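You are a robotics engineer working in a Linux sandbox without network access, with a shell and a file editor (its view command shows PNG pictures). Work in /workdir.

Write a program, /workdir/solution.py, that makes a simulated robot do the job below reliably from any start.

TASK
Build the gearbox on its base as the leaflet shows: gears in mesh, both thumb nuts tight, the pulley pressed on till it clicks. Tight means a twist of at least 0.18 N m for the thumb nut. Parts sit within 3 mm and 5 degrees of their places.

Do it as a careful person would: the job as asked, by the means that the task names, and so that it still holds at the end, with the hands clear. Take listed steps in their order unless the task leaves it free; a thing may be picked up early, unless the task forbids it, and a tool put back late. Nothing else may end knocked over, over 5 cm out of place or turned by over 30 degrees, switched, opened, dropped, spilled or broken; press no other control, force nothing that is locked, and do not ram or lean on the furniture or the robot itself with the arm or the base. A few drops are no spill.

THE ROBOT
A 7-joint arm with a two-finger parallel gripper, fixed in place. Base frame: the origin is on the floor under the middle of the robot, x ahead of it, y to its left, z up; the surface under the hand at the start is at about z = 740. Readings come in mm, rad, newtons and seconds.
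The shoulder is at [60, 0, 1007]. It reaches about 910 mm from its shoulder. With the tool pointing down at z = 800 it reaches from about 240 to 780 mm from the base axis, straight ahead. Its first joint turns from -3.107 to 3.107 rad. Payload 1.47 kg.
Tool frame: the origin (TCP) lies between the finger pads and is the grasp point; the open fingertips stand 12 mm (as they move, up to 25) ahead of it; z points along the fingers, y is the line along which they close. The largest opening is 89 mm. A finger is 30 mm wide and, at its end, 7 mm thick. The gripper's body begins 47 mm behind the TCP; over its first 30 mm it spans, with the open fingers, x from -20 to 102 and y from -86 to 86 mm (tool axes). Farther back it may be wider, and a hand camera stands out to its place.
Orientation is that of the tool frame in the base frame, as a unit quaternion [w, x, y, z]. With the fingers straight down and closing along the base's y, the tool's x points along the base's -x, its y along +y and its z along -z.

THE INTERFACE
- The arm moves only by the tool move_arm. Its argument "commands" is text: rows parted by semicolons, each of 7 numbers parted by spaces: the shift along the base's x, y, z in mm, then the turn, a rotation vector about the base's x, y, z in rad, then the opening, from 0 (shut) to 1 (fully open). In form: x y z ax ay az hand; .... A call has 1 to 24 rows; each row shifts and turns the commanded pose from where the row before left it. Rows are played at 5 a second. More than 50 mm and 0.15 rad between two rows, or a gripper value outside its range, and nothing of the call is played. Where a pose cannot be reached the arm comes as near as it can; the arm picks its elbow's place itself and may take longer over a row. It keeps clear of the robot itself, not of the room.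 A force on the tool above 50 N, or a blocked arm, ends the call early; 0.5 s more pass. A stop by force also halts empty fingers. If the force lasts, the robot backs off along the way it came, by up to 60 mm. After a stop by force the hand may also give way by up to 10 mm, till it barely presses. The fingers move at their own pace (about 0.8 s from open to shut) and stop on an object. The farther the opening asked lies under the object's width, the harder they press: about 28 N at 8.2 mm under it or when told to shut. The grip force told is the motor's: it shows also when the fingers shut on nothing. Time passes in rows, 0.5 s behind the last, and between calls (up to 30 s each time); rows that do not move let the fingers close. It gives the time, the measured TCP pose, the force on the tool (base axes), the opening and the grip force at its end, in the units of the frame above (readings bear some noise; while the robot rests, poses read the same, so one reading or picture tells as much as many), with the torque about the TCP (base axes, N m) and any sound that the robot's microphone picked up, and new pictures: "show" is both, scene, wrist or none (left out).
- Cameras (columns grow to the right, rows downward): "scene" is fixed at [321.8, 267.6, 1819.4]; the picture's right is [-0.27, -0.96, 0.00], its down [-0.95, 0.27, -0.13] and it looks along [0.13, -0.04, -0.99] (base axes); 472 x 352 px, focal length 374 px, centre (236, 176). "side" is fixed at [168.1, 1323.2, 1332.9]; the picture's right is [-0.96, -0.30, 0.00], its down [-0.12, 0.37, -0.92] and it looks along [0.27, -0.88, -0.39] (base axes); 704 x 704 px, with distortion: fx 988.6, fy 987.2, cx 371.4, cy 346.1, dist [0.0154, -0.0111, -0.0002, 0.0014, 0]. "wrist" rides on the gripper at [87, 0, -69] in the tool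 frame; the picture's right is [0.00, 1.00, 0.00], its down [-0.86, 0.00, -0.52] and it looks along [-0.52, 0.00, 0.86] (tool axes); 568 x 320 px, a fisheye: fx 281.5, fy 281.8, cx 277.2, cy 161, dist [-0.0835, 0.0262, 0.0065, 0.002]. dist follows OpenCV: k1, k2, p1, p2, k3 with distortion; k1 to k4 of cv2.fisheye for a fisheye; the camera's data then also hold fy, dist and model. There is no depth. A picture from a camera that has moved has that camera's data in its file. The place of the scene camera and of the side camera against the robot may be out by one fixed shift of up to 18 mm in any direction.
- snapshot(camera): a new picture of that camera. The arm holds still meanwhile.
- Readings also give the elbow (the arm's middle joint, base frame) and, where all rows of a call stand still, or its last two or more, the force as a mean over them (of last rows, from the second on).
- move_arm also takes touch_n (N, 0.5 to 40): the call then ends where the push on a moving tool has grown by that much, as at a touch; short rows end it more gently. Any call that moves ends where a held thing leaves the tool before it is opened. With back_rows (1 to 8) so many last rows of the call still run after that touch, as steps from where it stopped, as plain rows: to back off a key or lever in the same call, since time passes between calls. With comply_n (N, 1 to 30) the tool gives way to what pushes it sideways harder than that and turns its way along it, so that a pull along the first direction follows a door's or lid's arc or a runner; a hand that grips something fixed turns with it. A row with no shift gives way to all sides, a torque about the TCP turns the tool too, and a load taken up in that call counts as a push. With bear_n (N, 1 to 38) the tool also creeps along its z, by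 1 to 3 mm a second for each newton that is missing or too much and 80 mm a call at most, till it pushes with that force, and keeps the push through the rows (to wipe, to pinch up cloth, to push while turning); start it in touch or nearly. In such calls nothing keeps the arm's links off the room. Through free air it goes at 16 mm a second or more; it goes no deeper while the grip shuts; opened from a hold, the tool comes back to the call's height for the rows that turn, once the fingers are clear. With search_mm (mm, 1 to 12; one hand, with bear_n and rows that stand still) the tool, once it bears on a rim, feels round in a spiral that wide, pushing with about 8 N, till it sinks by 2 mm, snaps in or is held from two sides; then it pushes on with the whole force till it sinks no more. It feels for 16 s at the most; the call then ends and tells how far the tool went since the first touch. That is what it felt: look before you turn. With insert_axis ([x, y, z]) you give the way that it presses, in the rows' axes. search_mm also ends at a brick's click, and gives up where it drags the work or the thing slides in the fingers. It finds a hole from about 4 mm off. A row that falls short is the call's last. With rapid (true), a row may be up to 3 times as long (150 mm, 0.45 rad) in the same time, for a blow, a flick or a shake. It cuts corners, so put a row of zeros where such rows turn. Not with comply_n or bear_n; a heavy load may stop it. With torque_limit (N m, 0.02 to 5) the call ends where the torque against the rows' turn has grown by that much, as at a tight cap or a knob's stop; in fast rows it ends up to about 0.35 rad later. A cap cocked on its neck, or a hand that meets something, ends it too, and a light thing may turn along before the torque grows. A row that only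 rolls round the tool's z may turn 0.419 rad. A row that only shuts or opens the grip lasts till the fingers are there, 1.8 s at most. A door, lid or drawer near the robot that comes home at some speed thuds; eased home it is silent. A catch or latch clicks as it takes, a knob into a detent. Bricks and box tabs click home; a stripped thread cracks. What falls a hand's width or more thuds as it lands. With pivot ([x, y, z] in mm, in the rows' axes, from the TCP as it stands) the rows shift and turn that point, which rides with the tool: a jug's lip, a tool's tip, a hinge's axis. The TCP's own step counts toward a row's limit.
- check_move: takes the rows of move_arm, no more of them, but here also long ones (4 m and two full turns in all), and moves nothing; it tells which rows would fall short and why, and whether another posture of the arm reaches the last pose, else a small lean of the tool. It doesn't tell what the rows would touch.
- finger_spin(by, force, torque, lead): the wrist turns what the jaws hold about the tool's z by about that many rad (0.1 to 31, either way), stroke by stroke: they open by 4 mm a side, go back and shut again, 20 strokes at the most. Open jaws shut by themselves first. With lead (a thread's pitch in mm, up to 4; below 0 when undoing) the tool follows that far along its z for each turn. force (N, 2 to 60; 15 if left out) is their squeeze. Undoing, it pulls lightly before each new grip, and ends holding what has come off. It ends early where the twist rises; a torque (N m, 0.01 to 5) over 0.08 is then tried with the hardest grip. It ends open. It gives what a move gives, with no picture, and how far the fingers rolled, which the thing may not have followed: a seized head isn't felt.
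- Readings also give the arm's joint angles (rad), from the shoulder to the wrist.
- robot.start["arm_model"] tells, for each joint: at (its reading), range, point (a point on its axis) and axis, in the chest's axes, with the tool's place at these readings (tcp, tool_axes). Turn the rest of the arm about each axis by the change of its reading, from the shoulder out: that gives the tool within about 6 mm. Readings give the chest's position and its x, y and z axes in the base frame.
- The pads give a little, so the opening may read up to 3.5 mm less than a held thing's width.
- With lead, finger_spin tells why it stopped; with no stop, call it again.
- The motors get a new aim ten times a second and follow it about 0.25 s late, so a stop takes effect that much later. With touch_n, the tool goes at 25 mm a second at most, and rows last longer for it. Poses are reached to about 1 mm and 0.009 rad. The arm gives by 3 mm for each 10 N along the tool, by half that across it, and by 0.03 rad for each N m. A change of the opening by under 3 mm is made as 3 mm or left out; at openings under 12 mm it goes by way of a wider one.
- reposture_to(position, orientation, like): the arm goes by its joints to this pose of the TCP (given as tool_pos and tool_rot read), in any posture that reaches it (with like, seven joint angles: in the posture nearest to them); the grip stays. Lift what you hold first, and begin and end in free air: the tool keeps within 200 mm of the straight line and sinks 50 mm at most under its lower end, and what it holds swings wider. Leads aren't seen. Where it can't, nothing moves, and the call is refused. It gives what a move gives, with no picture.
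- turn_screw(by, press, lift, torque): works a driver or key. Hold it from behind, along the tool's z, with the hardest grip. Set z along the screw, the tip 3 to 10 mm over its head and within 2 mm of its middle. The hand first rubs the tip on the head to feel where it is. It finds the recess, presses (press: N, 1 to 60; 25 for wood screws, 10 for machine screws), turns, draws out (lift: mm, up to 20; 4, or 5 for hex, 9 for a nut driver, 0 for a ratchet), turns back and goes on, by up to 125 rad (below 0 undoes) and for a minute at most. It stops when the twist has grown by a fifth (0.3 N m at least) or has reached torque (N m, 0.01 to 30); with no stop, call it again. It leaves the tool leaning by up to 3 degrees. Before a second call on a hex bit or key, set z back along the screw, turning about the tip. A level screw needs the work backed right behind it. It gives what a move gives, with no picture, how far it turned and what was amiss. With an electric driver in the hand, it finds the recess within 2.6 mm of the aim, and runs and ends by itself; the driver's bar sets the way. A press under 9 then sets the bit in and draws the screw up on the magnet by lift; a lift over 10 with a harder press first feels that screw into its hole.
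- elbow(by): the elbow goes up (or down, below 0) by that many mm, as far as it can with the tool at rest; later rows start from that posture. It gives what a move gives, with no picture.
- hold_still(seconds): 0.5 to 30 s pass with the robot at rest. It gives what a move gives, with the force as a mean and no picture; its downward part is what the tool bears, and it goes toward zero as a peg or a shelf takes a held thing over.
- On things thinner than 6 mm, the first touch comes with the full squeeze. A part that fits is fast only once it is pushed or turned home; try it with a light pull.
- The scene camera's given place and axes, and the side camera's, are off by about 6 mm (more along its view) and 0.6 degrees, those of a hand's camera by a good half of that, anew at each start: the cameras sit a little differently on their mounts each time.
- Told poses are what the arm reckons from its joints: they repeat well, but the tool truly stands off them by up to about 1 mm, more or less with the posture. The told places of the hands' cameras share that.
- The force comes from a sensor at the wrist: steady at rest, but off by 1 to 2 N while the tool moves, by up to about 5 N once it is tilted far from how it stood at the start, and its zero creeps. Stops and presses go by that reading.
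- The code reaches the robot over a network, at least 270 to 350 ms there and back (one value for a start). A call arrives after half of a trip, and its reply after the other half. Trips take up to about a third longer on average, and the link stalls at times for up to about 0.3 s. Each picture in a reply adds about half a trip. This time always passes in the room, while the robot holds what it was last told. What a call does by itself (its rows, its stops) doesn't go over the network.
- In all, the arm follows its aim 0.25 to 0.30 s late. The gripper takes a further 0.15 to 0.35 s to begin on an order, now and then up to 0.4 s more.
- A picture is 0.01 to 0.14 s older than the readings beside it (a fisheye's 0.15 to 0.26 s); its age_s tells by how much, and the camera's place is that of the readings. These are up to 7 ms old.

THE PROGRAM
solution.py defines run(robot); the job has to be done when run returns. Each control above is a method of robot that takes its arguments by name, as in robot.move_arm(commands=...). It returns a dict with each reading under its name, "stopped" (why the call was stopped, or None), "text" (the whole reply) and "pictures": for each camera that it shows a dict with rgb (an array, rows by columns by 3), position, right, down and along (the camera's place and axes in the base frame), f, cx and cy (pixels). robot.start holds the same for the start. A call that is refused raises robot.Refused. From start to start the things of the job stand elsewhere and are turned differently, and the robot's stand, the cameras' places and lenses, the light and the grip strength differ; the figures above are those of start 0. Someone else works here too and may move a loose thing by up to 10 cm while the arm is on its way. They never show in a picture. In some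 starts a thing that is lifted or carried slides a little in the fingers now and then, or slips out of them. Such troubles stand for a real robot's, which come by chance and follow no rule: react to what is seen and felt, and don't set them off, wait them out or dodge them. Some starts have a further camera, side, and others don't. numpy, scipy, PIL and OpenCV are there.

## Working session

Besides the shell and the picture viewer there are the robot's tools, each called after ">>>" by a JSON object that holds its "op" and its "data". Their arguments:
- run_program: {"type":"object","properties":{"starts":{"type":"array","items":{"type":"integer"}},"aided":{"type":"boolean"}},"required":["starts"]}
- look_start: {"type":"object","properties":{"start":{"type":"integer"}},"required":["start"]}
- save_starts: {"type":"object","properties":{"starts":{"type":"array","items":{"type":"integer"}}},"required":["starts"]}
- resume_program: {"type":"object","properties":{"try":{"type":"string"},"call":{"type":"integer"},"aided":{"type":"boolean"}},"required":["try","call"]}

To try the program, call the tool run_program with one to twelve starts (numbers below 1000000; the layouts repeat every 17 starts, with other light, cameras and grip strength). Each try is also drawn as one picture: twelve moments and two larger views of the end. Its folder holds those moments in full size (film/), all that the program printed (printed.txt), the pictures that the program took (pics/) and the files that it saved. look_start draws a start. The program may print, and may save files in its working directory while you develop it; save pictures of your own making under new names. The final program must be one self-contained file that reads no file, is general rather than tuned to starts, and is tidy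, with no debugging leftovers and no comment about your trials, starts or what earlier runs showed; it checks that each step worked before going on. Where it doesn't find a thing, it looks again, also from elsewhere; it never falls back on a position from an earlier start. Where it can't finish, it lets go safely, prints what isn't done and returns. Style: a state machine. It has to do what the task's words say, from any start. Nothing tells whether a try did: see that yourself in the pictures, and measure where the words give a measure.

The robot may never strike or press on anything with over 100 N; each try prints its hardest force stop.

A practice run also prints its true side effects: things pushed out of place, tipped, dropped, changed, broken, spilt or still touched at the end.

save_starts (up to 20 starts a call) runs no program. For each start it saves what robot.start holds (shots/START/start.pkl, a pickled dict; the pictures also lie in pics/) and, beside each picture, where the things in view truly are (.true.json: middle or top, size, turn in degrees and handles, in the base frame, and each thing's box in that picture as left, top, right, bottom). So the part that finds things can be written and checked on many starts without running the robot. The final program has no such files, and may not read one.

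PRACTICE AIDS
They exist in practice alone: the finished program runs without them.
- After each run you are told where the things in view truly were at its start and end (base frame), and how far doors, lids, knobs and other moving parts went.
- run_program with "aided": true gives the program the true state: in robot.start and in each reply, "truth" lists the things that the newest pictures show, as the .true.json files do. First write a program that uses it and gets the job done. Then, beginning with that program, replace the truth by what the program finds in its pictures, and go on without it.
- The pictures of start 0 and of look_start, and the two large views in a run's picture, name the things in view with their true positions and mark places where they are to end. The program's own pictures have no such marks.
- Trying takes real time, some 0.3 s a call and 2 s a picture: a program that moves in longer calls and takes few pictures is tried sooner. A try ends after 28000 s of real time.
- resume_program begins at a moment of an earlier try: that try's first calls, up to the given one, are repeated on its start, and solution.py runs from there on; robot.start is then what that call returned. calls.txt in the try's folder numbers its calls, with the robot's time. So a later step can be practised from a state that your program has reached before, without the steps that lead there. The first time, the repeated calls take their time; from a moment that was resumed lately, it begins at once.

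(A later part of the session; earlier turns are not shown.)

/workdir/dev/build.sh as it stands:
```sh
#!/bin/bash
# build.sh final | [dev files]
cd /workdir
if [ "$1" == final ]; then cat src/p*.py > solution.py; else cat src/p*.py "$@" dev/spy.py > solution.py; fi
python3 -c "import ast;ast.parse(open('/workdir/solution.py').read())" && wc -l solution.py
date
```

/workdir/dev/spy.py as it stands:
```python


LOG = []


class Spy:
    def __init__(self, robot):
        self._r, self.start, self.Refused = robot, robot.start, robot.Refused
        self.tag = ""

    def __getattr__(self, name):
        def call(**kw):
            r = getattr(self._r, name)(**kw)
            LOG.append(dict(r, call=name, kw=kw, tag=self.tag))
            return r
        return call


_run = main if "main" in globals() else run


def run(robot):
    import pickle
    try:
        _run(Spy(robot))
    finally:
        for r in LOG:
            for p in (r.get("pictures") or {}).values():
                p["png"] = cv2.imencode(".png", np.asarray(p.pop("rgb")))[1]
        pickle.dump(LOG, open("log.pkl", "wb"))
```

```bash
cd /workdir; ls STOP PROBE 2>/dev/null; dev/build.sh dev/trace.py; cat src/p1*.py src/p2*.py
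```

```text
2126 solution.py
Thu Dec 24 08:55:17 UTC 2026
"""Builds the gearbox of the leaflet with the wrist camera and the wrist force sensor.

Lengths are in mm, angles in rad, forces in N. A tool pose is a TCP position, a heading (the
compass direction of the camera side of the hand) and a pitch (0 with the fingers straight down).
"""
import contextlib
import itertools
import math
from collections import Counter
from dataclasses import dataclass, field
from enum import Enum, auto
from functools import cached_property, lru_cache

import cv2
import numpy as np
from scipy.optimize import minimize
from scipy.spatial.transform import Rotation

# ---------------------------------------------------------------- geometry

X, Y, UP = np.eye(3)
ORIGIN = np.zeros(3)
DEG = math.pi / 180
TABLE_Z = 740.0


def vec(*values):
    return np.array(values, float)


def norm(v):
    return np.linalg.norm(v, axis=-1)


def unit(v):
    return v / (np.linalg.norm(v, axis=-1, keepdims=True) + 1e-12)


def dot(a, b):
    return np.sum(a * b, -1)


def rot(rotation_vector):
    return Rotation.from_rotvec(rotation_vector).as_matrix()


def rotvec(matrix):
    return Rotation.from_matrix(matrix).as_rotvec()


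def wrap(angle, period=2 * math.pi):
    return (angle + period / 2) % period - period / 2


def compass(angle):
    """Level unit vectors at these angles from the x axis."""
    return np.stack([np.cos(angle), np.sin(angle), np.zeros_like(angle, float)], -1)


def bearing_of(v):
    return math.atan2(v[1], v[0])


def swing(a, b):
    """The shortest rotation that takes the direction a to the direction b."""
    axis = np.cross(a, b)
    if norm(axis) < 1e-9:
        axis = 1e-9 * np.cross(a, (1.0, 0.1, 0.0))
    return rot(axis / norm(axis) * math.atan2(norm(axis), a @ b))


def disc(radius):
    return cv2.getStructuringElement(cv2.MORPH_ELLIPSE, (2 * round(radius) + 1,) * 2)


def grid(*ranges):
    return np.stack(np.meshgrid(*ranges, indexing="ij"), -1).reshape(-1, len(ranges)).astype(float)


@dataclass(frozen=True, eq=False)
class Frame:
    """A rigid pose: an origin, and axes as columns."""
    p: np.ndarray
    R: np.ndarray = field(default_factory=lambda: np.eye(3))

    def out(self, local):
        return np.asarray(local, float) @ self.R.T + self.p

    def into(self, world):
        return (np.asarray(world, float) - self.p) @ self.R

    def __matmul__(self, other):
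        return Frame(self.out(other.p), self.R @ other.R)

    def inverse(self):
        return Frame(-self.p @ self.R, self.R.T)

    def moved(self, shift=(0, 0, 0), turn=(0, 0, 0), pivot=None):
        turned, pivot = rot(turn), self.p if pivot is None else pivot
        return Frame(pivot + turned @ (self.p - pivot) + shift, turned @ self.R)

    @property
    def axis(self):
        return self.R[:, 2]

    @cached_property
    def tilt(self):
        return math.acos(np.clip(self.R[2, 2], -1, 1))

    @property
    def yaw(self):
        return bearing_of(self.R[:, 0])


# ---------------------------------------------------------------- the hand and its camera

FULL_OPENING = 88.8
CAMERA_PITCH = 0.5436
NOMINAL_MOUNT = Frame(vec(86.7, 0, -69.3), rot((0, -CAMERA_PITCH, 0)) @ rot((0, 0, math.pi / 2)))


def tool_axes(heading, pitch=0.0):
    x = math.cos(pitch) * compass(heading) + math.sin(pitch) * UP
    z = math.sin(pitch) * compass(heading) - math.cos(pitch) * UP
    return np.column_stack([x, np.cross(z, x), z])


def tip_reach(opening):
    """How far the fingertips, which swing on 55 mm links, stand ahead of the TCP."""
    return math.sqrt(55.0 ** 2 - (opening / 2 - 9.0) ** 2) - 29.9


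def finger_boxes(opening):
    """One finger as boxes (low corner, high corner) in the tool frame; the other is its mirror."""
    pad, tip = opening / 2, tip_reach(opening)
    return np.array([[(-16, pad, tip - 40), (16, pad + 6.5, tip)],
                     [(-10, pad + 6.5, tip - 40), (10, pad + 13, tip - 8)],
                     [(-14, pad + 2, tip - 70), (14, pad + 17, tip - 40)],
                     [(-12, pad + 17, tip - 80), (12, pad + 34, tip - 48)],
                     [(-8, pad + 34, tip - 95), (8, min(pad + 51, 87), tip - 57)]])


def corners(box):
    return grid(*np.transpose(box))


class View:
    """A wrist picture with its fisheye model, its pose and the pixels that the fingers leave free."""

    def __init__(self, picture, tool, opening, mount):
        self.image = np.asarray(picture["rgb"], np.float32)
        self.smooth = cv2.GaussianBlur(self.image, (0, 0), 0.6)
        self.focal = vec(picture["f"], picture["fy"])
        self.centre = vec(picture["cx"], picture["cy"])
        self.dist = np.asarray(picture["dist"], float)
        self.tool, self.camera = tool, tool @ mount
        self.colours, self.unexplained = {}, {}
        self.size = self.image.shape[:2]
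        fingers = [tool.out(corners(box) * (1, side, 1)) for box in finger_boxes(opening) for side in (-1, 1)]
        lens = self.camera.out(circle(170, 100, spacing=20)[0])
        self.free = self.silhouette([lens]) & ~self.silhouette(fingers, grow=2)

    def project(self, points):
        q = self.camera.into(points)
        off_axis = np.hypot(q[..., 0], q[..., 1]) + 1e-9
        angle = np.arctan2(off_axis, q[..., 2])
        return q[..., :2] * (angle * self._stretch(angle) / off_axis)[..., None] * self.focal + self.centre

    def _stretch(self, angle):
        k, s = self.dist, np.minimum(angle, 1.4) ** 2
        return 1 + s * (k[0] + s * (k[1] + s * (k[2] + s * k[3])))

    def _rays(self, pixels):
        xy = (np.asarray(pixels, float) - self.centre) / self.focal
        radius = angle = norm(xy) + 1e-9
        for _ in range(5):
            angle = radius / self._stretch(angle)
        return np.concatenate([xy * (np.sin(angle) / radius)[..., None], np.cos(angle)[..., None]], -1)

    def on_level(self, pixels, z):
        ray = self._rays(pixels) @ self.camera.R.T
        return self.camera.p + ray * ((z - self.camera.p[2]) / np.minimum(ray[..., 2], -0.05))[..., None]

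    def silhouette(self, solids, grow=0):
        """The pixels covered by these convex point sets."""
        mask = np.zeros(self.size, np.uint8)
        for solid in solids:
            hull = cv2.convexHull(np.round(self.project(solid) * 16).astype(np.int32))
            cv2.fillConvexPoly(mask, hull, 1, shift=4)
        return (cv2.dilate(mask, np.ones((2 * grow + 1,) * 2, np.uint8)) if grow else mask) > 0

    def hide(self, solids, grow):
        self.free = self.free & ~self.silhouette(solids, grow)

    def lookup(self, mask, pixels):
        """The mask's values at these pixels; zero beyond the picture."""
        column, row = np.moveaxis(np.round(pixels).astype(int), -1, 0)
        inside = (row >= 2) & (row < self.size[0] - 2) & (column >= 2) & (column < self.size[1] - 2)
        return mask[row * inside, column * inside] * inside

    def sees(self, points):
        return self.lookup(self.free, self.project(points))

    def sample(self, pixels):
        """Colours at a two-dimensional array of pixels."""
        return cv2.remap(self.smooth, pixels.astype(np.float32), None, cv2.INTER_CUBIC, borderMode=cv2.BORDER_REPLICATE)

    @cached_property
    def edges(self):
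        """For each of twelve directions, how near (0 to 255) each pixel is to an edge that runs that way."""
        dx, dy = (cv2.Sobel(self.smooth, -1, *order) / 4 for order in ((1, 0), (0, 1)))
        xx, yy, xy = np.sum(dx * dx, -1), np.sum(dy * dy, -1), np.sum(dx * dy, -1)
        power, normal = np.hypot(xx - yy, 2 * xy), np.arctan2(2 * xy, xx - yy) / 2
        rows, columns = np.indices(self.size, np.float32)
        beside = [cv2.remap(power, columns + side * np.cos(normal), rows + side * np.sin(normal), cv2.INTER_LINEAR) for side in (-1, 1)]
        clear = (power >= np.maximum(*beside)) * power / (power + (4 + 0.04 * norm(self.smooth)) ** 2)
        layers = [clear * np.exp(-(wrap(normal - (k + 6) * 15 * DEG, math.pi) / (20 * DEG)) ** 2) for k in range(12)]
        return np.array([255 * cv2.GaussianBlur(cv2.dilate(layer, disc(1)), (0, 0), 0.8) * self.free for layer in layers], np.uint8)


# ---------------------------------------------------------------- fitting outlines to pictures

def match_edges(view, points, tangents, blur):
    """Looks across each model edge for a picture edge within about `blur` pixels.

    Gives for each point its sensitivity (pixels across the edge per mm of motion), the pixels it is
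    off by and a weight from 0 to 1 for how clear the edge is.
    """
    across = unit(np.cross(points - view.camera.p, tangents))
    pixels, ahead, aside = view.project(np.stack([points, points + 0.1 * tangents, points + 0.1 * across]))
    along = unit(ahead - pixels)
    normal = along[:, ::-1] * (1, -1)
    sensitivity = across * (10 * np.sum((aside - pixels) * normal, 1))[:, None]
    steps = np.arange(-math.ceil(5 * blur) - 3, math.ceil(5 * blur) + 4) / 2
    line = pixels[:, None] + steps[:, None] * normal[:, None]
    left, right = (view.sample(line + side * along[:, None]) for side in (-0.5, 0.5))
    profile = (left + right) / 2
    strength = norm(profile[:, 2:] - profile[:, :-2])
    strength = np.maximum(strength - 0.7 * norm(left - right)[:, 1:-1], 0)
    before, peak, after = strength[:, :-2], strength[:, 1:-1], strength[:, 2:]
    place = steps[2:-2] + 0.25 * (after - before) / np.maximum(2 * peak - before - after, 1e-3)
    floor = 3 + 0.04 * norm(profile[:, 2:-2])
    clear = ((peak >= before) & (peak > after)) * peak ** 2 / (peak ** 2 + floor ** 2)
    vote = clear * np.exp(-0.5 * np.minimum((place / blur) ** 2, 50))
    best = np.arange(len(points)), np.argmax(vote * np.sqrt(peak), 1)
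    return sensitivity, np.where(vote[best] > 0, place[best], 0), vote[best]


def visible_outline(shape, pose, view):
    points, tangents = shape.outline(pose.into(view.camera.p))
    points, tangents = pose.out(points), tangents @ pose.R.T
    seen = view.sees(points)
    return points[seen], tangents[seen]


def sweep(shape, pose, views, shifts):
    """Tries all these small level shifts; gives the best pose and the share of its outline that lies on edges."""
    votes, count = np.zeros(len(shifts)), 5
    for view in views:
        points, tangents = visible_outline(shape, pose, view)
        pixels, ahead, *nudged = view.project(np.stack([points, points + 0.1 * tangents, points + X, points + Y]))
        direction = np.round(np.arctan2(*(ahead - pixels).T[::-1]) / (15 * DEG)).astype(int) % 12
        column, row = (np.clip(np.c_[(nudged - pixels)[..., i].T, pixels[:, i] + 0.5] @ np.c_[shifts[:, :2], np.ones(len(shifts))].T,
                               0, view.size[1 - i] - 1).astype(np.int32) for i in (0, 1))
        votes += view.edges[direction[:, None], row, column].sum(0)
        count += len(points)
    return pose.moved(shifts[votes.argmax()]), votes.max() / 255 / count


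def fit_pose(shape, pose, views, freedom, blurs=(3, 2.2, 1.5, 1, 0.8, 0.8)):
    """Moves the pose till the shape's outline lies on the pictures' edges.

    The columns of `freedom` are the allowed motions (shift, turn), each as large as it is likely to
    be. Gives the pose and the share of the outline that found an edge.
    """
    amount, score = np.zeros(freedom.shape[1]), 0.0
    for blur in blurs:
        rows, offsets, weights = [], [], []
        pivot = pose.out(shape.middle)
        for view in views:
            points, tangents = visible_outline(shape, pose, view)
            if len(points):
                sensitivity, offset, weight = match_edges(view, points, tangents, blur)
                rows.append(np.hstack([sensitivity, np.cross(points - pivot, sensitivity)]) @ freedom)
                offsets.append(offset)
                weights.append(weight)
        if not rows:
            return pose, 0.0
        rows, offsets, weights = np.vstack(rows), np.hstack(offsets), np.hstack(weights)
        step = np.linalg.solve(rows.T * weights @ rows + np.eye(len(amount)), rows.T @ (weights * offsets) - amount)
        amount += step
        pose = pose.moved(*np.split(freedom @ step, 2), pivot)
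        score = weights.sum() / (len(weights) + 5)
    return pose, score


def freedoms(shifts=(), turns=()):
    return np.array([np.r_[s, 0, 0, 0] for s in shifts] + [np.r_[0, 0, 0, t] for t in turns], float).T


def circle(radius, height, centre=(0, 0), spacing=2.0):
    angles = np.linspace(0, 2 * math.pi, max(16, int(2 * math.pi * radius / spacing)), endpoint=False)
    return radius * compass(angles) + (*centre, height), compass(angles + math.pi / 2)


def segment(a, b, spacing=2.0):
    a, b = vec(*a), vec(*b)
    count = max(1, int(norm(b - a) / spacing))
    return a + np.outer((np.arange(count) + 0.5) / count, b - a), np.tile(unit(b - a), (count, 1))


def rectangle(x0, x1, y0, y1, height, corner=1.0, spacing=3.0):
    return ([segment((x, y0 + corner, height), (x, y1 - corner, height), spacing) for x in (x0, x1)]
            + [segment((x0 + corner, y, height), (x1 - corner, y, height), spacing / 2) for y in (y0, y1)])


def cylinder(radius, low, high, centre=(0, 0)):
    return np.vstack([circle(radius, height, centre, spacing=6)[0] for height in (low, high)])


def joined(edges):
    return tuple(np.vstack(side) for side in zip(*edges))


# ---------------------------------------------------------------- the parts of the kit

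HOLE_PITCH = 38.45
STUD_Y = 80.0
STUD_TOP = 63.3
BASE_HEIGHT = 22.0
BOARD_HEIGHT = 11.0
LEAFLET_SLOPE = 62 * DEG


@dataclass(frozen=True)
class Band:
    """A cylindrical section of a part. Teeth stand on it from `root` out to `radius`."""
    radius: float
    low: float
    high: float
    painted: bool = True
    teeth: int = 0
    root: float = 0.0


class Turned:
    """A round part, as a stack of bands along z from its foot."""

    def __init__(self, name, colour, bands, bore=0.0, rings=(), either_way=False, clarity=1.0):
        self.name, self.colour, self.bands = name, colour, bands
        self.bore, self.either_way, self.clarity = bore, either_way, clarity
        self.height, self.radius = bands[-1].high, max(b.radius for b in bands)
        self.middle = vec(0, 0, self.height / 2)
        painted = [b for b in bands if b.painted]
        areas = [b.radius * (b.high - b.low) for b in painted]
        self.heart = UP * np.average([(b.low + b.high) / 2 for b in painted], weights=areas)
        self.paint_radius = max(6.0, np.average([b.radius for b in painted], weights=areas))
        marks = [(bore, h) for h in (0, self.height) if bore] + list(rings)
        self.rims = {side_on: joined([circle(*mark) for mark in marks] + [
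            circle(b.root if b.teeth and not side_on else b.radius - 0.1, h) for b in bands for h in (b.low, b.high)]) for side_on in (False, True)}
        self.solids = [cylinder(b.radius, b.low, b.high) for b in bands]
        self.paint = [cylinder((b.radius + (b.root or b.radius)) / 2, b.low, b.high) for b in painted]
        self.unpainted = [solid for solid, b in zip(self.solids, bands) if not b.painted] + [circle(*ring)[0] for ring in rings]
        self.skin = np.vstack([circle(r, h, spacing=3)[0] for b in bands for r, h in
                               [(b.radius, h) for h in np.linspace(b.low, b.high, 2 + int((b.high - b.low) / 6))]
                               + [(r, b.high) for r in np.arange(b.radius - 6, 3, -6)]])

    def outline(self, eye):
        """The edges that show from this place; teeth give a clean outline only from the side."""
        distance = norm(eye[:2])
        side_on = bool(distance > 1.7 * abs(eye[2] - self.heart[2]))
        edges = [self.rims[side_on]]
        for band in self.bands:
            if distance > band.radius + 1 and band.high - band.low > 3 and (side_on or not band.teeth):
                for side in (-1, 1):
                    flank = band.radius * compass(bearing_of(eye) + side * math.acos(band.radius / distance))
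                    edges.append(segment(flank + UP * band.low, flank + UP * band.high, 2 * norm(eye) / distance))
        points, tangents = joined(edges)
        shown = ~self.hides(points, eye)
        return points[shown], tangents[shown]

    def hides(self, points, eye):
        ray = eye - points
        nearest = -np.sum(points[:, :2] * ray[:, :2], 1) / (np.sum(ray[:, :2] ** 2, 1) + 1e-9)
        hidden = np.zeros(len(points), bool)
        for band in self.bands:
            a, b = ((h - points[:, 2]) / (ray[:, 2] + 1e-9) for h in (band.low + 0.05, band.high - 0.05))
            enter, leave = np.maximum(np.minimum(a, b), 0), np.minimum(np.maximum(a, b), 1)
            closest = points[:, :2] + np.clip(nearest, enter, leave)[:, None] * ray[:, :2]
            hidden |= (enter < leave) & (norm(closest) < band.radius - 0.25)
        return hidden


HOLES = [cylinder(12, -6, 6, (0, y * HOLE_PITCH)) for y in (-1, 0, 1)]


class Plate:
    """The bearing plate, lengthwise along y."""
    name, colour, either_way = "bearing plate", "blue", True
    height, radius, bore, clarity = 6.0, 96.0, 0.0, 1.0
    middle = heart = vec(0, 0, 3)
    bands, unpainted = [Band(28, 0, 6)], []
    solids = paint = [np.vstack([cylinder(8, 0, 6, (x, y)) for x in (-20, 20) for y in (-85, 85)])]
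    skin = grid(np.linspace(-28, 28, 11), np.linspace(-93, 93, 38), (0, 6))
    face = joined([circle(11.93, 0, (0, y * HOLE_PITCH)) for y in (-1, 0, 1)] + [circle(5.05, 0, (0, y * STUD_Y)) for y in (-1, 1)]
                  + rectangle(-28, 28, -92.8, 92.8, 0, corner=9))

    def outline(self, eye):
        return self.face[0] + UP * (5.8 if eye[2] > 3 else 0.2), self.face[1]

    def hides(self, points, eye):
        reach = (3 - points[:, 2:]) / (eye[2] - points[:, 2:])
        crossing = points + (eye - points) * reach
        return (reach[:, 0] > 0) & (abs(crossing[:, 0]) < 30) & (abs(crossing[:, 1]) < 95)


def shaft(length, middle, painted=False):
    """The bands of an 8 mm shaft with chamfered ends around its middle bands."""
    return [Band(3, 0, 1.5, painted), Band(4, 1.5, middle[0].low, painted), *middle,
            Band(4, middle[-1].high, length - 1.5, painted), Band(3, length - 1.5, length, painted)]


BEARING = Turned("flange bearing", "red", [Band(11, 0, 5), Band(14, 5, 13)], 4.5, [(r, 13.2) for r in (6.3, 9.2, 11.05)])
PINION = Turned("pinion shaft", "gold", shaft(78, [Band(13.7, 14, 24.8, teeth=12, root=9.6), Band(6, 24.8, 51, False)]), clarity=0.65)
PLAIN_SHAFT = Turned("plain shaft", "steel", shaft(70, [Band(7, 12, 13.8)], True), clarity=0.85)
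HEX_SHAFT = Turned("hex shaft", "black", shaft(84, [Band(8.5, 12, 13.8), Band(5.5, 13.8, 39.7)], True), clarity=0.8)
WIDE_SPACER = Turned("wide spacer", "green", [Band(9, 0, 12)], 7.0, either_way=True)
NARROW_SPACER = Turned("narrow spacer", "gold", [Band(7, 0, 12)], 4.3, either_way=True)
DOUBLE_GEAR = Turned("double gear", "white", [Band(28, 0, 10, teeth=26, root=23.1), Band(14, 10, 24, teeth=12, root=9.1)], 4.2, clarity=0.7)
OUTPUT_GEAR = Turned("output gear", "orange", [Band(28, 0, 10, teeth=26, root=23.1), Band(11, 10, 24)], 5.8, clarity=0.7)
STANDOFF = Turned("long standoff", "steel", [Band(7, 0, 48)], 4.3, either_way=True)
NUT = Turned("thumb nut", "gold", [Band(8.5, 0, 5), Band(14.1, 5, 15)], 4.45)
PULLEY = Turned("pulley", "black", [Band(16, 0, 15)], 4.6, either_way=True)
PLATE = Plate()


@dataclass(frozen=True)
class Step:
    """One step of the leaflet. Heights are those of the part's foot over the deck."""
    kind: object
    y: float
    seat: float
    mouth: float  # where it enters its hole or meets its shaft
    ledges: tuple = ()  # where flats or teeth have to line up
    mate: object = None  # the gear that it meshes with
    drive: float = 0.0  # how far it is screwed or pressed on from its seat

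    @property
    def home(self):
        return self.seat - self.drive


MOTOR, MIDDLE, WHEEL = HOLE_PITCH, 0.0, -HOLE_PITCH
STEPS = [
    *(Step(BEARING, y, -5, 0) for y in (MOTOR, MIDDLE, WHEEL)),
    Step(PINION, MOTOR, -4, 8), Step(PLAIN_SHAFT, MIDDLE, -4, 8), Step(HEX_SHAFT, WHEEL, -4, 8),
    Step(WIDE_SPACER, WHEEL, 10, 80), Step(DOUBLE_GEAR, MIDDLE, 10, 66, (20,), PINION),
    Step(NARROW_SPACER, MIDDLE, 34, 66), Step(OUTPUT_GEAR, WHEEL, 22, 80, (36, 34), DOUBLE_GEAR),
    *(Step(STANDOFF, y, 0, STUD_TOP) for y in (STUD_Y, -STUD_Y)),
    Step(PLATE, MIDDLE, 48, STUD_TOP),
    Step(BEARING, MOTOR, 49, 74), Step(BEARING, MIDDLE, 49, 66), Step(BEARING, WHEEL, 49, 80),
    *(Step(NUT, y, 61, STUD_TOP, drive=7) for y in (STUD_Y, -STUD_Y)),
    Step(PULLEY, WHEEL, 64.2, 80, drive=1.5),
]


@dataclass(eq=False)
class Part:
    kind: object
    pose: Frame
    score: float = 1.0

    @property
    def centre(self):
        return self.pose.out(self.kind.middle)

    @property
    def skin(self):
        return self.pose.out(self.kind.skin)

    @property
    def solids(self):
        return [self.pose.out(solid) for solid in self.kind.solids]

    def contains(self, point):
        x, y, z = self.pose.into(point)
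        if self.kind is PLATE:
            return abs(x) < 28 and abs(y) < 93 and 0 < z < 6
        return any(math.hypot(x, y) < b.radius + 2 and b.low - 2 < z < b.high + 2 for b in self.kind.bands)


class Gearbox:
    """The base with the parts built on it so far; x runs away from the label, y towards MOTOR."""
    middle = ORIGIN
    deck = joined([circle(11.93, 0, (0, y * HOLE_PITCH)) for y in (-1, 0, 1)] + rectangle(-28, 28, -92.8, 92.8, 0, corner=9))
    label = joined(rectangle(-43, -30.66, -100.1, 100.1, -11.7, spacing=1.5))
    bare = ([grid((-45, 45), (-105, 105), (-BASE_HEIGHT, -11.5)), grid((-28, 28), (-93, 93), (-12, 0))]
            + [cylinder(4, 0, STUD_TOP, (0, y)) for y in (-STUD_Y, STUD_Y)])
    coloured = [(bare[1], "blue"), (grid((-45, -28), (-105, 105), (-22, -9)), "gold"), (grid((28, 45), (-105, 105), (-22, -12)), "steel"),
                *((solid, "steel") for solid in bare[2:] + [grid((-45, 45), (y - 6, y + 6), (-22, -12)) for y in (-99, 99)])]

    def __init__(self):
        self.parts = []

    @property
    def solids(self):
        return self.bare + [solid for part in self.parts for solid in part.solids]

    def outline(self, eye):
        points, tangents = self.label
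        crossing = points + (eye - points) * (-points[:, 2:] / (eye[2] - points[:, 2:]))
        shown = (abs(crossing[:, 0]) > 29.5) | (abs(crossing[:, 1]) > 95)
        edges = [self.deck, (points[shown], tangents[shown])]
        for part in self.parts:
            points, tangents = joined(edges)
            shown = ~part.kind.hides(points - part.pose.p, eye - part.pose.p)
            edges = [(points[shown], tangents[shown])]
            if part.kind in (BEARING, PLATE):
                points, tangents = part.kind.outline(eye - part.pose.p)
                edges.append((points[::3] + part.pose.p, tangents[::3]))
        return joined(edges)


class Board:
    """One of the two boards that the parts are laid out on: one has a rack, the other rails and pegs."""
    middle = ORIGIN
    face = joined(rectangle(-120, 120, -100, 100, 0, spacing=6))
    slab = grid((-120, 120), (-100, 100), (-BOARD_HEIGHT, 0))
    rack = [grid((77, 107), (-92.5, 92.5), (0, 12.5))]
    rack_holes, standoff_pegs = grid([92], (-60, 0, 60), [1]), grid([92], (72, 24), [0])
    rails = [grid((-15, 55), (y - 5, y + 5), (0, 10)) for y in (-58, 58)]
    pegs = [(Turned("peg", "bench", [Band(radius, 0, height)]), Frame(vec(92, y, 0)))
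            for y, radius, height in ((72, 3.7, 15), (24, 3.7, 15), (-24, 3.4, 9), (-72, 5.5, 9))]

    def outline(self, eye):
        return self.face


BOARD = Board()
```

>>> {"op": "run_program", "data": {"starts": [107,141,155,130], "aided": true}}

```text
start 107: the program ran to its end; ended at 1322 s after 336 calls; force stops 0; side effects: none; picture: runs/024_start107/film.png
truly, at the start (base frame, mm): flange bearing middle [599.0, 399.0, 757.0], turned -15.0 degrees; flange bearing middle [534.0, 415.0, 757.0], turned -79.0 degrees; flange bearing middle [465.0, 351.0, 757.0], turned -85.0 degrees; flange bearing middle [523.0, 356.0, 757.0], turned -85.0 degrees; flange bearing middle [470.0, 292.0, 757.0], turned -85.0 degrees; flange bearing middle [528.0, 296.0, 757.0], turned -85.0 degrees; pinion shaft middle [482.0, 403.0, 790.0], turned 130.0 degrees; plain shaft middle [647.0, 366.0, 787.0], turned -85.0 degrees; hex shaft middle [651.0, 306.0, 794.0], turned -85.0 degrees; double gear middle [471.0, -31.0, 763.0], turned 61.0 degrees; wide spacer middle [569.0, -284.0, 746.0], turned -61.0 degrees; output gear middle [490.0, -226.0, 763.0], turned -141.0 degrees; narrow spacer middle [619.0, -148.0, 757.0], turned 169.0 degrees; long standoff middle [504.0, -147.0, 775.0], turned 25.0 degrees; long standoff middle [639.0, -5.0, 747.0], turned -6.0 degrees; bearing plate middle [570.0, -130.0, 764.0], turned -90.0 degrees
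truly, at the end (base frame, mm): flange bearing middle [585.0, 159.0, 764.0], turned 66.0 degrees; flange bearing middle [585.0, 158.0, 817.0], turned -102.0 degrees; flange bearing middle [585.0, 120.0, 817.0], turned -86.0 degrees; flange bearing middle [585.0, 82.0, 764.0], turned -88.0 degrees; flange bearing middle [585.0, 82.0, 817.0], turned -82.0 degrees; flange bearing middle [585.0, 120.0, 764.0], turned -84.0 degrees; pinion shaft middle [585.0, 159.0, 797.0], turned 131.0 degrees; plain shaft middle [585.0, 120.0, 793.0], turned -83.0 degrees; hex shaft middle [585.0, 82.0, 800.0], turned 131.0 degrees; double gear middle [585.0, 120.0, 784.0], turned 57.0 degrees; wide spacer middle [584.0, 82.0, 778.0], turned 163.0 degrees; output gear middle [585.0, 82.0, 796.0], turned -172.0 degrees; narrow spacer middle [585.0, 121.0, 802.0], turned -100.0 degrees; long standoff middle [585.0, 200.0, 786.0], turned 25.0 degrees; long standoff middle [585.0, 40.0, 786.0], turned 174.0 degrees; bearing plate middle [585.0, 120.0, 813.0], turned -90.0 degrees
The gearbox is built.

start 141: the program ran to its end; ended at 1276 s after 321 calls; force stops 0; side effects: none; picture: runs/024_start141/film.png
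truly, at the start (base frame, mm): flange bearing middle [599.0, 399.0, 757.0], turned -15.0 degrees; flange bearing middle [534.0, 415.0, 757.0], turned -79.0 degrees; flange bearing middle [465.0, 351.0, 757.0], turned -85.0 degrees; flange bearing middle [523.0, 356.0, 757.0], turned -85.0 degrees; flange bearing middle [470.0, 292.0, 757.0], turned -85.0 degrees; flange bearing middle [528.0, 296.0, 757.0], turned -85.0 degrees; pinion shaft middle [482.0, 403.0, 790.0], turned 130.0 degrees; plain shaft middle [647.0, 366.0, 787.0], turned -85.0 degrees; hex shaft middle [651.0, 306.0, 794.0], turned -85.0 degrees; double gear middle [471.0, -31.0, 763.0], turned 61.0 degrees; wide spacer middle [569.0, -284.0, 746.0], turned -61.0 degrees; output gear middle [490.0, -226.0, 763.0], turned -141.0 degrees; narrow spacer middle [619.0, -148.0, 757.0], turned 169.0 degrees; long standoff middle [504.0, -147.0, 775.0], turned 25.0 degrees; long standoff middle [639.0, -5.0, 747.0], turned -6.0 degrees; bearing plate middle [570.0, -130.0, 764.0], turned -90.0 degrees
truly, at the end (base frame, mm): flange bearing middle [585.0, 82.0, 764.0], turned 62.0 degrees; flange bearing middle [584.0, 120.0, 817.0], turned -80.0 degrees; flange bearing middle [584.0, 82.0, 817.0], turned -87.0 degrees; flange bearing middle [584.0, 120.0, 764.0], turned -86.0 degrees; flange bearing middle [584.0, 159.0, 817.0], turned -87.0 degrees; flange bearing middle [584.0, 159.0, 764.0], turned -85.0 degrees; pinion shaft middle [585.0, 159.0, 797.0], turned 131.0 degrees; plain shaft middle [584.0, 120.0, 793.0], turned -77.0 degrees; hex shaft middle [585.0, 82.0, 800.0], turned -157.0 degrees; double gear middle [584.0, 121.0, 784.0], turned 56.0 degrees; wide spacer middle [585.0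, 82.0, 778.0], turned -124.0 degrees; output gear middle [584.0, 82.0, 796.0], turned -159.0 degrees; narrow spacer middle [584.0, 121.0, 802.0], turned -101.0 degrees; long standoff middle [584.0, 200.0, 786.0], turned 25.0 degrees; long standoff middle [584.0, 40.0, 786.0], turned 176.0 degrees; bearing plate middle [584.0, 120.0, 813.0], turned -90.0 degrees
The gearbox is built.

start 155: the program ran to its end; ended at 1230 s after 311 calls; force stops 0; side effects: none; picture: runs/024_start155/film.png
truly, at the start (base frame, mm): flange bearing middle [701.0, 454.0, 746.0], turned -91.0 degrees; flange bearing middle [619.0, 446.0, 746.0], turned 178.0 degrees; flange bearing middle [510.0, 320.0, 757.0], turned -90.0 degrees; flange bearing middle [568.0, 320.0, 757.0], turned -90.0 degrees; flange bearing middle [510.0, 260.0, 757.0], turned -90.0 degrees; flange bearing middle [568.0, 260.0, 757.0], turned -90.0 degrees; pinion shaft middle [649.0, 321.0, 790.0], turned -76.0 degrees; plain shaft middle [692.0, 320.0, 787.0], turned -90.0 degrees; hex shaft middle [692.0, 260.0, 794.0], turned -90.0 degrees; double gear middle [512.0, -90.0, 763.0], turned -118.0 degrees; wide spacer middle [454.0, -229.0, 746.0], turned -140.0 degrees; output gear middle [755.0, -228.0, 752.0], turned 77.0 degrees; narrow spacer middle [692.0, -204.0, 757.0], turned -90.0 degrees; long standoff middle [692.0, -108.0, 775.0], turned -90.0 degrees; long standoff middle [564.0, -149.0, 775.0], turned 115.0 degrees; bearing plate middle [620.0, -180.0, 764.0], turned -90.0 degrees
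truly, at the end (base frame, mm): flange bearing middle [635.0, 32.0, 817.0], turned -39.0 degrees; flange bearing middle [635.0, 70.0, 817.0], turned -180.0 degrees; flange bearing middle [635.0, 70.0, 764.0], turned -89.0 degrees; flange bearing middle [635.0, 109.0, 764.0], turned -89.0 degrees; flange bearing middle [635.0, 32.0, 764.0], turned -90.0 degrees; flange bearing middle [635.0, 109.0, 817.0], turned -111.0 degrees; pinion shaft middle [635.0, 109.0, 797.0], turned -104.0 degrees; plain shaft middle [635.0, 70.0, 793.0], turned -72.0 degrees; hex shaft middle [635.0, 32.0, 800.0], turned -143.0 degrees; double gear middle [635.0, 70.0, 784.0], turned -112.0 degrees; wide spacer middle [635.0, 32.0, 778.0], turned -112.0 degrees; output gear middle [635.0, 32.0, 796.0], turned 155.0 degrees; narrow spacer middle [635.0, 70.0, 802.0], turned -89.0 degrees; long standoff middle [635.0, -10.0, 786.0], turned -89.0 degrees; long standoff middle [635.0, 151.0, 786.0], turned -174.0 degrees; bearing plate middle [635.0, 70.0, 813.0], turned -90.0 degrees
The gearbox is built.

start 130: the program ran to its end; ended at 1333 s after 340 calls; force stops 0; side effects: none; picture: runs/024_start130/film.png
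truly, at the start (base frame, mm): flange bearing middle [564.0, 402.0, 746.0], turned 171.0 degrees; flange bearing middle [470.0, 196.0, 757.0], turned 117.0 degrees; flange bearing middle [552.0, 330.0, 757.0], turned 47.0 degrees; flange bearing middle [632.0, 400.0, 746.0], turned 78.0 degrees; flange bearing middle [560.0, 279.0, 757.0], turned 3.0 degrees; flange bearing middle [509.0, 259.0, 757.0], turned -91.0 degrees; pinion shaft middle [576.0, 322.0, 767.0], turned -69.0 degrees; plain shaft middle [642.0, 270.0, 787.0], turned -90.0 degrees; hex shaft middle [642.0, 210.0, 794.0], turned -90.0 degrees; double gear middle [434.0, -251.0, 763.0], turned -30.0 degrees; wide spacer middle [674.0, -334.0, 746.0], turned 51.0 degrees; output gear middle [444.0, -347.0, 758.0], turned 98.0 degrees; narrow spacer middle [621.0, -252.0, 757.0], turned -91.0 degrees; long standoff middle [623.0, -156.0, 775.0], turned -91.0 degrees; long standoff middle [622.0, -204.0, 775.0], turned -91.0 degrees; bearing plate middle [550.0, -226.0, 764.0], turned -91.0 degrees
truly, at the end (base frame, mm): flange bearing middle [584.0, -16.0, 817.0], turned 161.0 degrees; flange bearing middle [584.0, -16.0, 764.0], turned 115.0 degrees; flange bearing middle [584.0, 61.0, 817.0], turned 4.0 degrees; flange bearing middle [584.0, 23.0, 817.0], turned 79.0 degrees; flange bearing middle [584.0, 61.0, 764.0], turned 4.0 degrees; flange bearing middle [584.0, 23.0, 764.0], turned -91.0 degrees; pinion shaft middle [584.0, 61.0, 797.0], turned 77.0 degrees; plain shaft middle [584.0, 23.0, 793.0], turned -92.0 degrees; hex shaft middle [584.0, -16.0, 800.0], turned 145.0 degrees; double gear middle [584.0, 23.0, 784.0], turned -18.0 degrees; wide spacer middle [585.0, -16.0,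 778.0], turned -45.0 degrees; output gear middle [584.0, -16.0, 796.0], turned -96.0 degrees; narrow spacer middle [584.0, 23.0, 802.0], turned -87.0 degrees; long standoff middle [584.0, -58.0, 786.0], turned -90.0 degrees; long standoff middle [584.0, 102.0, 786.0], turned -92.0 degrees; bearing plate middle [584.0, 23.0, 813.0], turned -90.0 degrees
The gearbox is built.
```

```bash
cd /workdir; python3 dev/odd.py 24 | grep -v " hop " | cut -c1-220
```

```text
== 024_start107
#15 0 survey ->CHOOSE missing [] wide spac:0.54 thumb nut:0.55T49 thumb nut:0.53T54 hex shaft:0.54 stan:0.74T90 plain sha:0.51 cpu43
9 mesh 35.9/22.0
9 mesh 35.5/22.0
9 mesh 34.7/22.0
#172 11 measure ->APPROA standoff [51.8 -125.2 -15.1] T90 s0.67 c9.6 w14 sl135 h82 t45 o24.0 True |true [1.1 -0.3 0. ] T90 cpu7
#186 11 verify ->INSPEC z 14.3 s0.17 views 0 |true [-0.4 -0.6 -0.1] T180
#186 11 inspect ->ADVANC z 0.2 s0.52 views 2 |true [-0.4 -0.5 -0.1] T180
#188 12 measure ->APPROA bearing plate [-15.1 -250.4 1.8] T1 s0.79 c1.5 w56 sl0 h90 t1 o66.0 True |true [-0.1 -0.1 0.1] T0
#238 16 measure ->APPROA thumb nut [-88.8 342.3 -11.2] T49 s0.57 c4.5 w28.2 sl30 h93 t19 o38.2 True
#250 16 spin ->VERIFY +++6.912:848.6:the twist at the wrist rose to the torqu
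#261 16 tighten ->ADVANC -0.01 0.01 0.02 0.16 0.21 0.15 0.18 0.21 0.21 0.15 0.14 0.19 0.16 0.0 -0.01 0.0
#277 17 measure ->APPROA thumb nut [17.6 351.2 -11.3] T50 s0.57 c7.4 w28.2 sl45 h81 t18 o34.2 True
#289 17 spin ->VERIFY +++1.204:847.9:the twist at the wrist rose to the torqu
#300 17 tighten ->ADVANC 0.01 0.01 0.0 0.13 0.18 0.22 0.21 0.19 0.15 0.17 0.19 0.16 0.19 0.01 0.01 0.01
#327 18 press ->VERIFY None:881.0:None None:866.1:None 14:865.7:None 20:864.8:snap None:864.9:None None:874.7:None None:874.7:None {'stopped in row 1: the held thing left the tool; the commanded pose is now the measured 
END 336 calls [] 0 left
== 024_start130
#15 0 survey ->CHOOSE missing [] output ge:0.84T13 be:0.48 thumb nut:0.63T47 pinion sh:0.60T87 cpu37
#58 2 approach ->MEASUR shift [0. 0. 0.] 0.28/T16/z742.3 0.30/T0/z740.0
#61 2 measure ->SEARCH bearing [-20.9 381.7 -15.3] T0 s0.78 c1.9 w28 sl0 h90 t0 o38.0 True
#63 2 search ->CHOOSE missing []
#81 3 measure ->APPROA pinion shaft [-9.2 301.7 2.8] T87 s0.56 c9.6 w27.4 sl45 h5 t43 o37.4 True |true [0.2 -0.3 2.4] T85 cpu10
#155 9 measure ->APPROA output gear [-140.9 -367.1 -4.5] T13 s0.88 c1.2 w22 sl0 h-100 t13 o32.0 True |true [-0.4 -0. 0.7] T13
9 mesh 35.9/22.0
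9 mesh 35.2/22.0
#230 14 align ->INSERT dheld [0. -0. 3.1] dbase [0.2 0.3 0. ]/0.71 [-0. 0.1 0.8]-0/0.33 [-0. 0.1 3.1]-0/0.76 |true [0.2 0.2 0.6] T0
#256 16 spin ->VERIFY ++10.996:848.6:the grip shut on nothing {'the grip shut on nothing'}
#265 16 verify ->INSPEC z -6.2 s0.23 views 0
#265 16 inspect ->TIGHTE z -7.3 s0.62 views 2
#267 16 tighten ->ADVANC 0.0 0.01 0.03 0.05 0.06 0.09 0.11 0.17 0.17 0.21 0.21 0.16 0.15 0.0 0.01 0.0
#283 17 measure ->APPROA thumb nut [-130.5 356.5 -11. ] T47 s0.67 c3.4 w28.2 sl20 h92 t27 o38.2 True cpu4
#295 17 spin ->VERIFY +++6.72:847.8:the twist at the wrist rose to the torqu
#306 17 tighten ->ADVANC -0.01 -0.01 0.0 0.15 0.23 0.15 0.14 0.11 0.19 0.18 0.18 0.23 0.0 0.0 -0.01
#332 18 press ->VERIFY None:881.6:None None:865.8:None 14:865.5:None 20:864.5:snap None:864.7:None None:864.4:None {'snap'}
END 340 calls [] 0 left
== 024_start141
#15 0 survey ->CHOOSE missing [] thumb nut:0.56T49 thumb nut:0.54T52 hex shaft:0.53 stan:0.76T90 plain sha:0.53 cpu41
#40 0 insert ->HOP h -1.9/-4.9 F[-0.3 -0.8 0.9] off[-0.1 -0.1 0. ] stops 3
#43 0 insert ->RELEAS h -5.0/-4.9 F[1.2 2.7 0.6] off[-0.2 -1.5 0. ] stops 3
#90 4 align ->INSERT dheld [-0. 0. 9.4] dbase [0.1 0.4 0. ]/0.81 [-0. 0.5 1.2]-0/0.21 [-0. 0. 2.9]-0/0.34 |true [0.3 -0.2 10.2] T0
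9 mesh 35.8/22.0
9 mesh 34.9/22.0
#172 11 measure ->APPROA standoff [51.7 -125.4 -15.1] T90 s0.69 c9.6 w14 sl45 h82 t45 o24.0 True |true [1.5 -0.4 0. ] T90 cpu7
#185 11 verify ->INSPEC z 14.7 s0.24 views 0 |true [0.2 0. -0.1] T180
#185 11 inspect ->ADVANC z -0.1 s0.53 views 2 |true [0.1 -0.6 -0.1] T180
#187 12 measure ->APPROA bearing plate [-15. -250.5 1.6] T1 s0.77 c1.5 w56 sl0 h90 t1 o66.0 True |true [-0.1 -0.2 0.2] T0
#235 16 measure ->APPROA thumb nut [-88.8 342.3 -10.6] T49 s0.57 c4.3 w28.2 sl30 h92 t19 o38.2 True
#247 16 spin ->VERIFY +++0.454:848.5:the twist at the wrist rose to the torqu
#258 16 tighten ->ADVANC 0.01 0.01 0.02 0.14 0.2 0.24 0.18 0.26 0.0 0.01 0.01
#269 17 measure ->APPROA thumb nut [17.7 350.7 -10.7] T51 s0.58 c7.0 w28.2 sl45 h87 t12 o38.2 True cpu4
#281 17 spin ->VERIFY +++0.175:850.1:the twist at the wrist rose to the torqu
#292 17 tighten ->ADVANC -0.01 -0.01 0.01 0.12 0.15 0.24 0.24 0.0 -0.01 -0.01
#313 18 press ->VERIFY None:881.1:None None:866.2:None 14:865.8:None 20:864.6:snap None:864.7:None None:863.3:None {'snap'}
END 321 calls [] 0 left
== 024_start155
#15 0 survey ->CHOOSE missing [] thumb nut:0.53 pulley:0.60T37 hex shaft:0.49 plain sha:0.55 stan:0.53 stan:0.49 cpu49
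#80 3 verify ->INSPEC z 8.9 s0.48 views 0 |true [-0.1 -0.9 -0.5] T0
#80 3 inspect ->ADVANC z 0.3 s0.70 views 2 |true [-0. -0.3 -0.5] T0 cpu6
9 mesh 34.4/22.0
#176 11 align ->INSERT dbase [-1.4 -1.3 0. ]/0.79 [0. 0.2 0.7]0/0.25 [0. 0.2 2.6]0/0.13 |true [0.3 0.5 -0.2] T0
#181 12 measure ->APPROA bearing plate [-15.2 -249.8 0.8] T1 s0.81 c1.5 w56 sl0 h91 t1 o66.0 True |true [0.5 0.3 0.6] T0
#237 16 spin ->VERIFY +++0.175:850.4:the twist at the wrist rose to the torqu
#248 16 tighten ->ADVANC -0.01 -0.01 -0.01 0.16 0.2 0.25 0.0 -0.02 -0.02
#264 17 align ->INSERT dbase [-1.4 0.2 0. ]/0.73 [0. 0.2 0.3]0/0.51 [0. 0.1 0.3]0/0.51
#268 17 spin ->VERIFY +++0.454:849.5:the twist at the wrist rose to the torqu
#279 17 tighten ->ADVANC 0.0 0.0 0.0 0.19 0.25 0.2 0.22 0.0 0.0 -0.01
#289 18 measure ->APPROA pulley [-87.9 143.6 -7.1] T36 s0.70 c2.4 w32 sl10 h90 t26 o42.0 True
#302 18 press ->VERIFY None:881.9:None None:866.0:None 14:865.9:None 20:864.8:snap None:865.1:None None:874.0:None None:874.1:None {'stopped in row 1: the held thing left the tool; the commanded pose is now the measured 
END 311 calls [] 0 left
```

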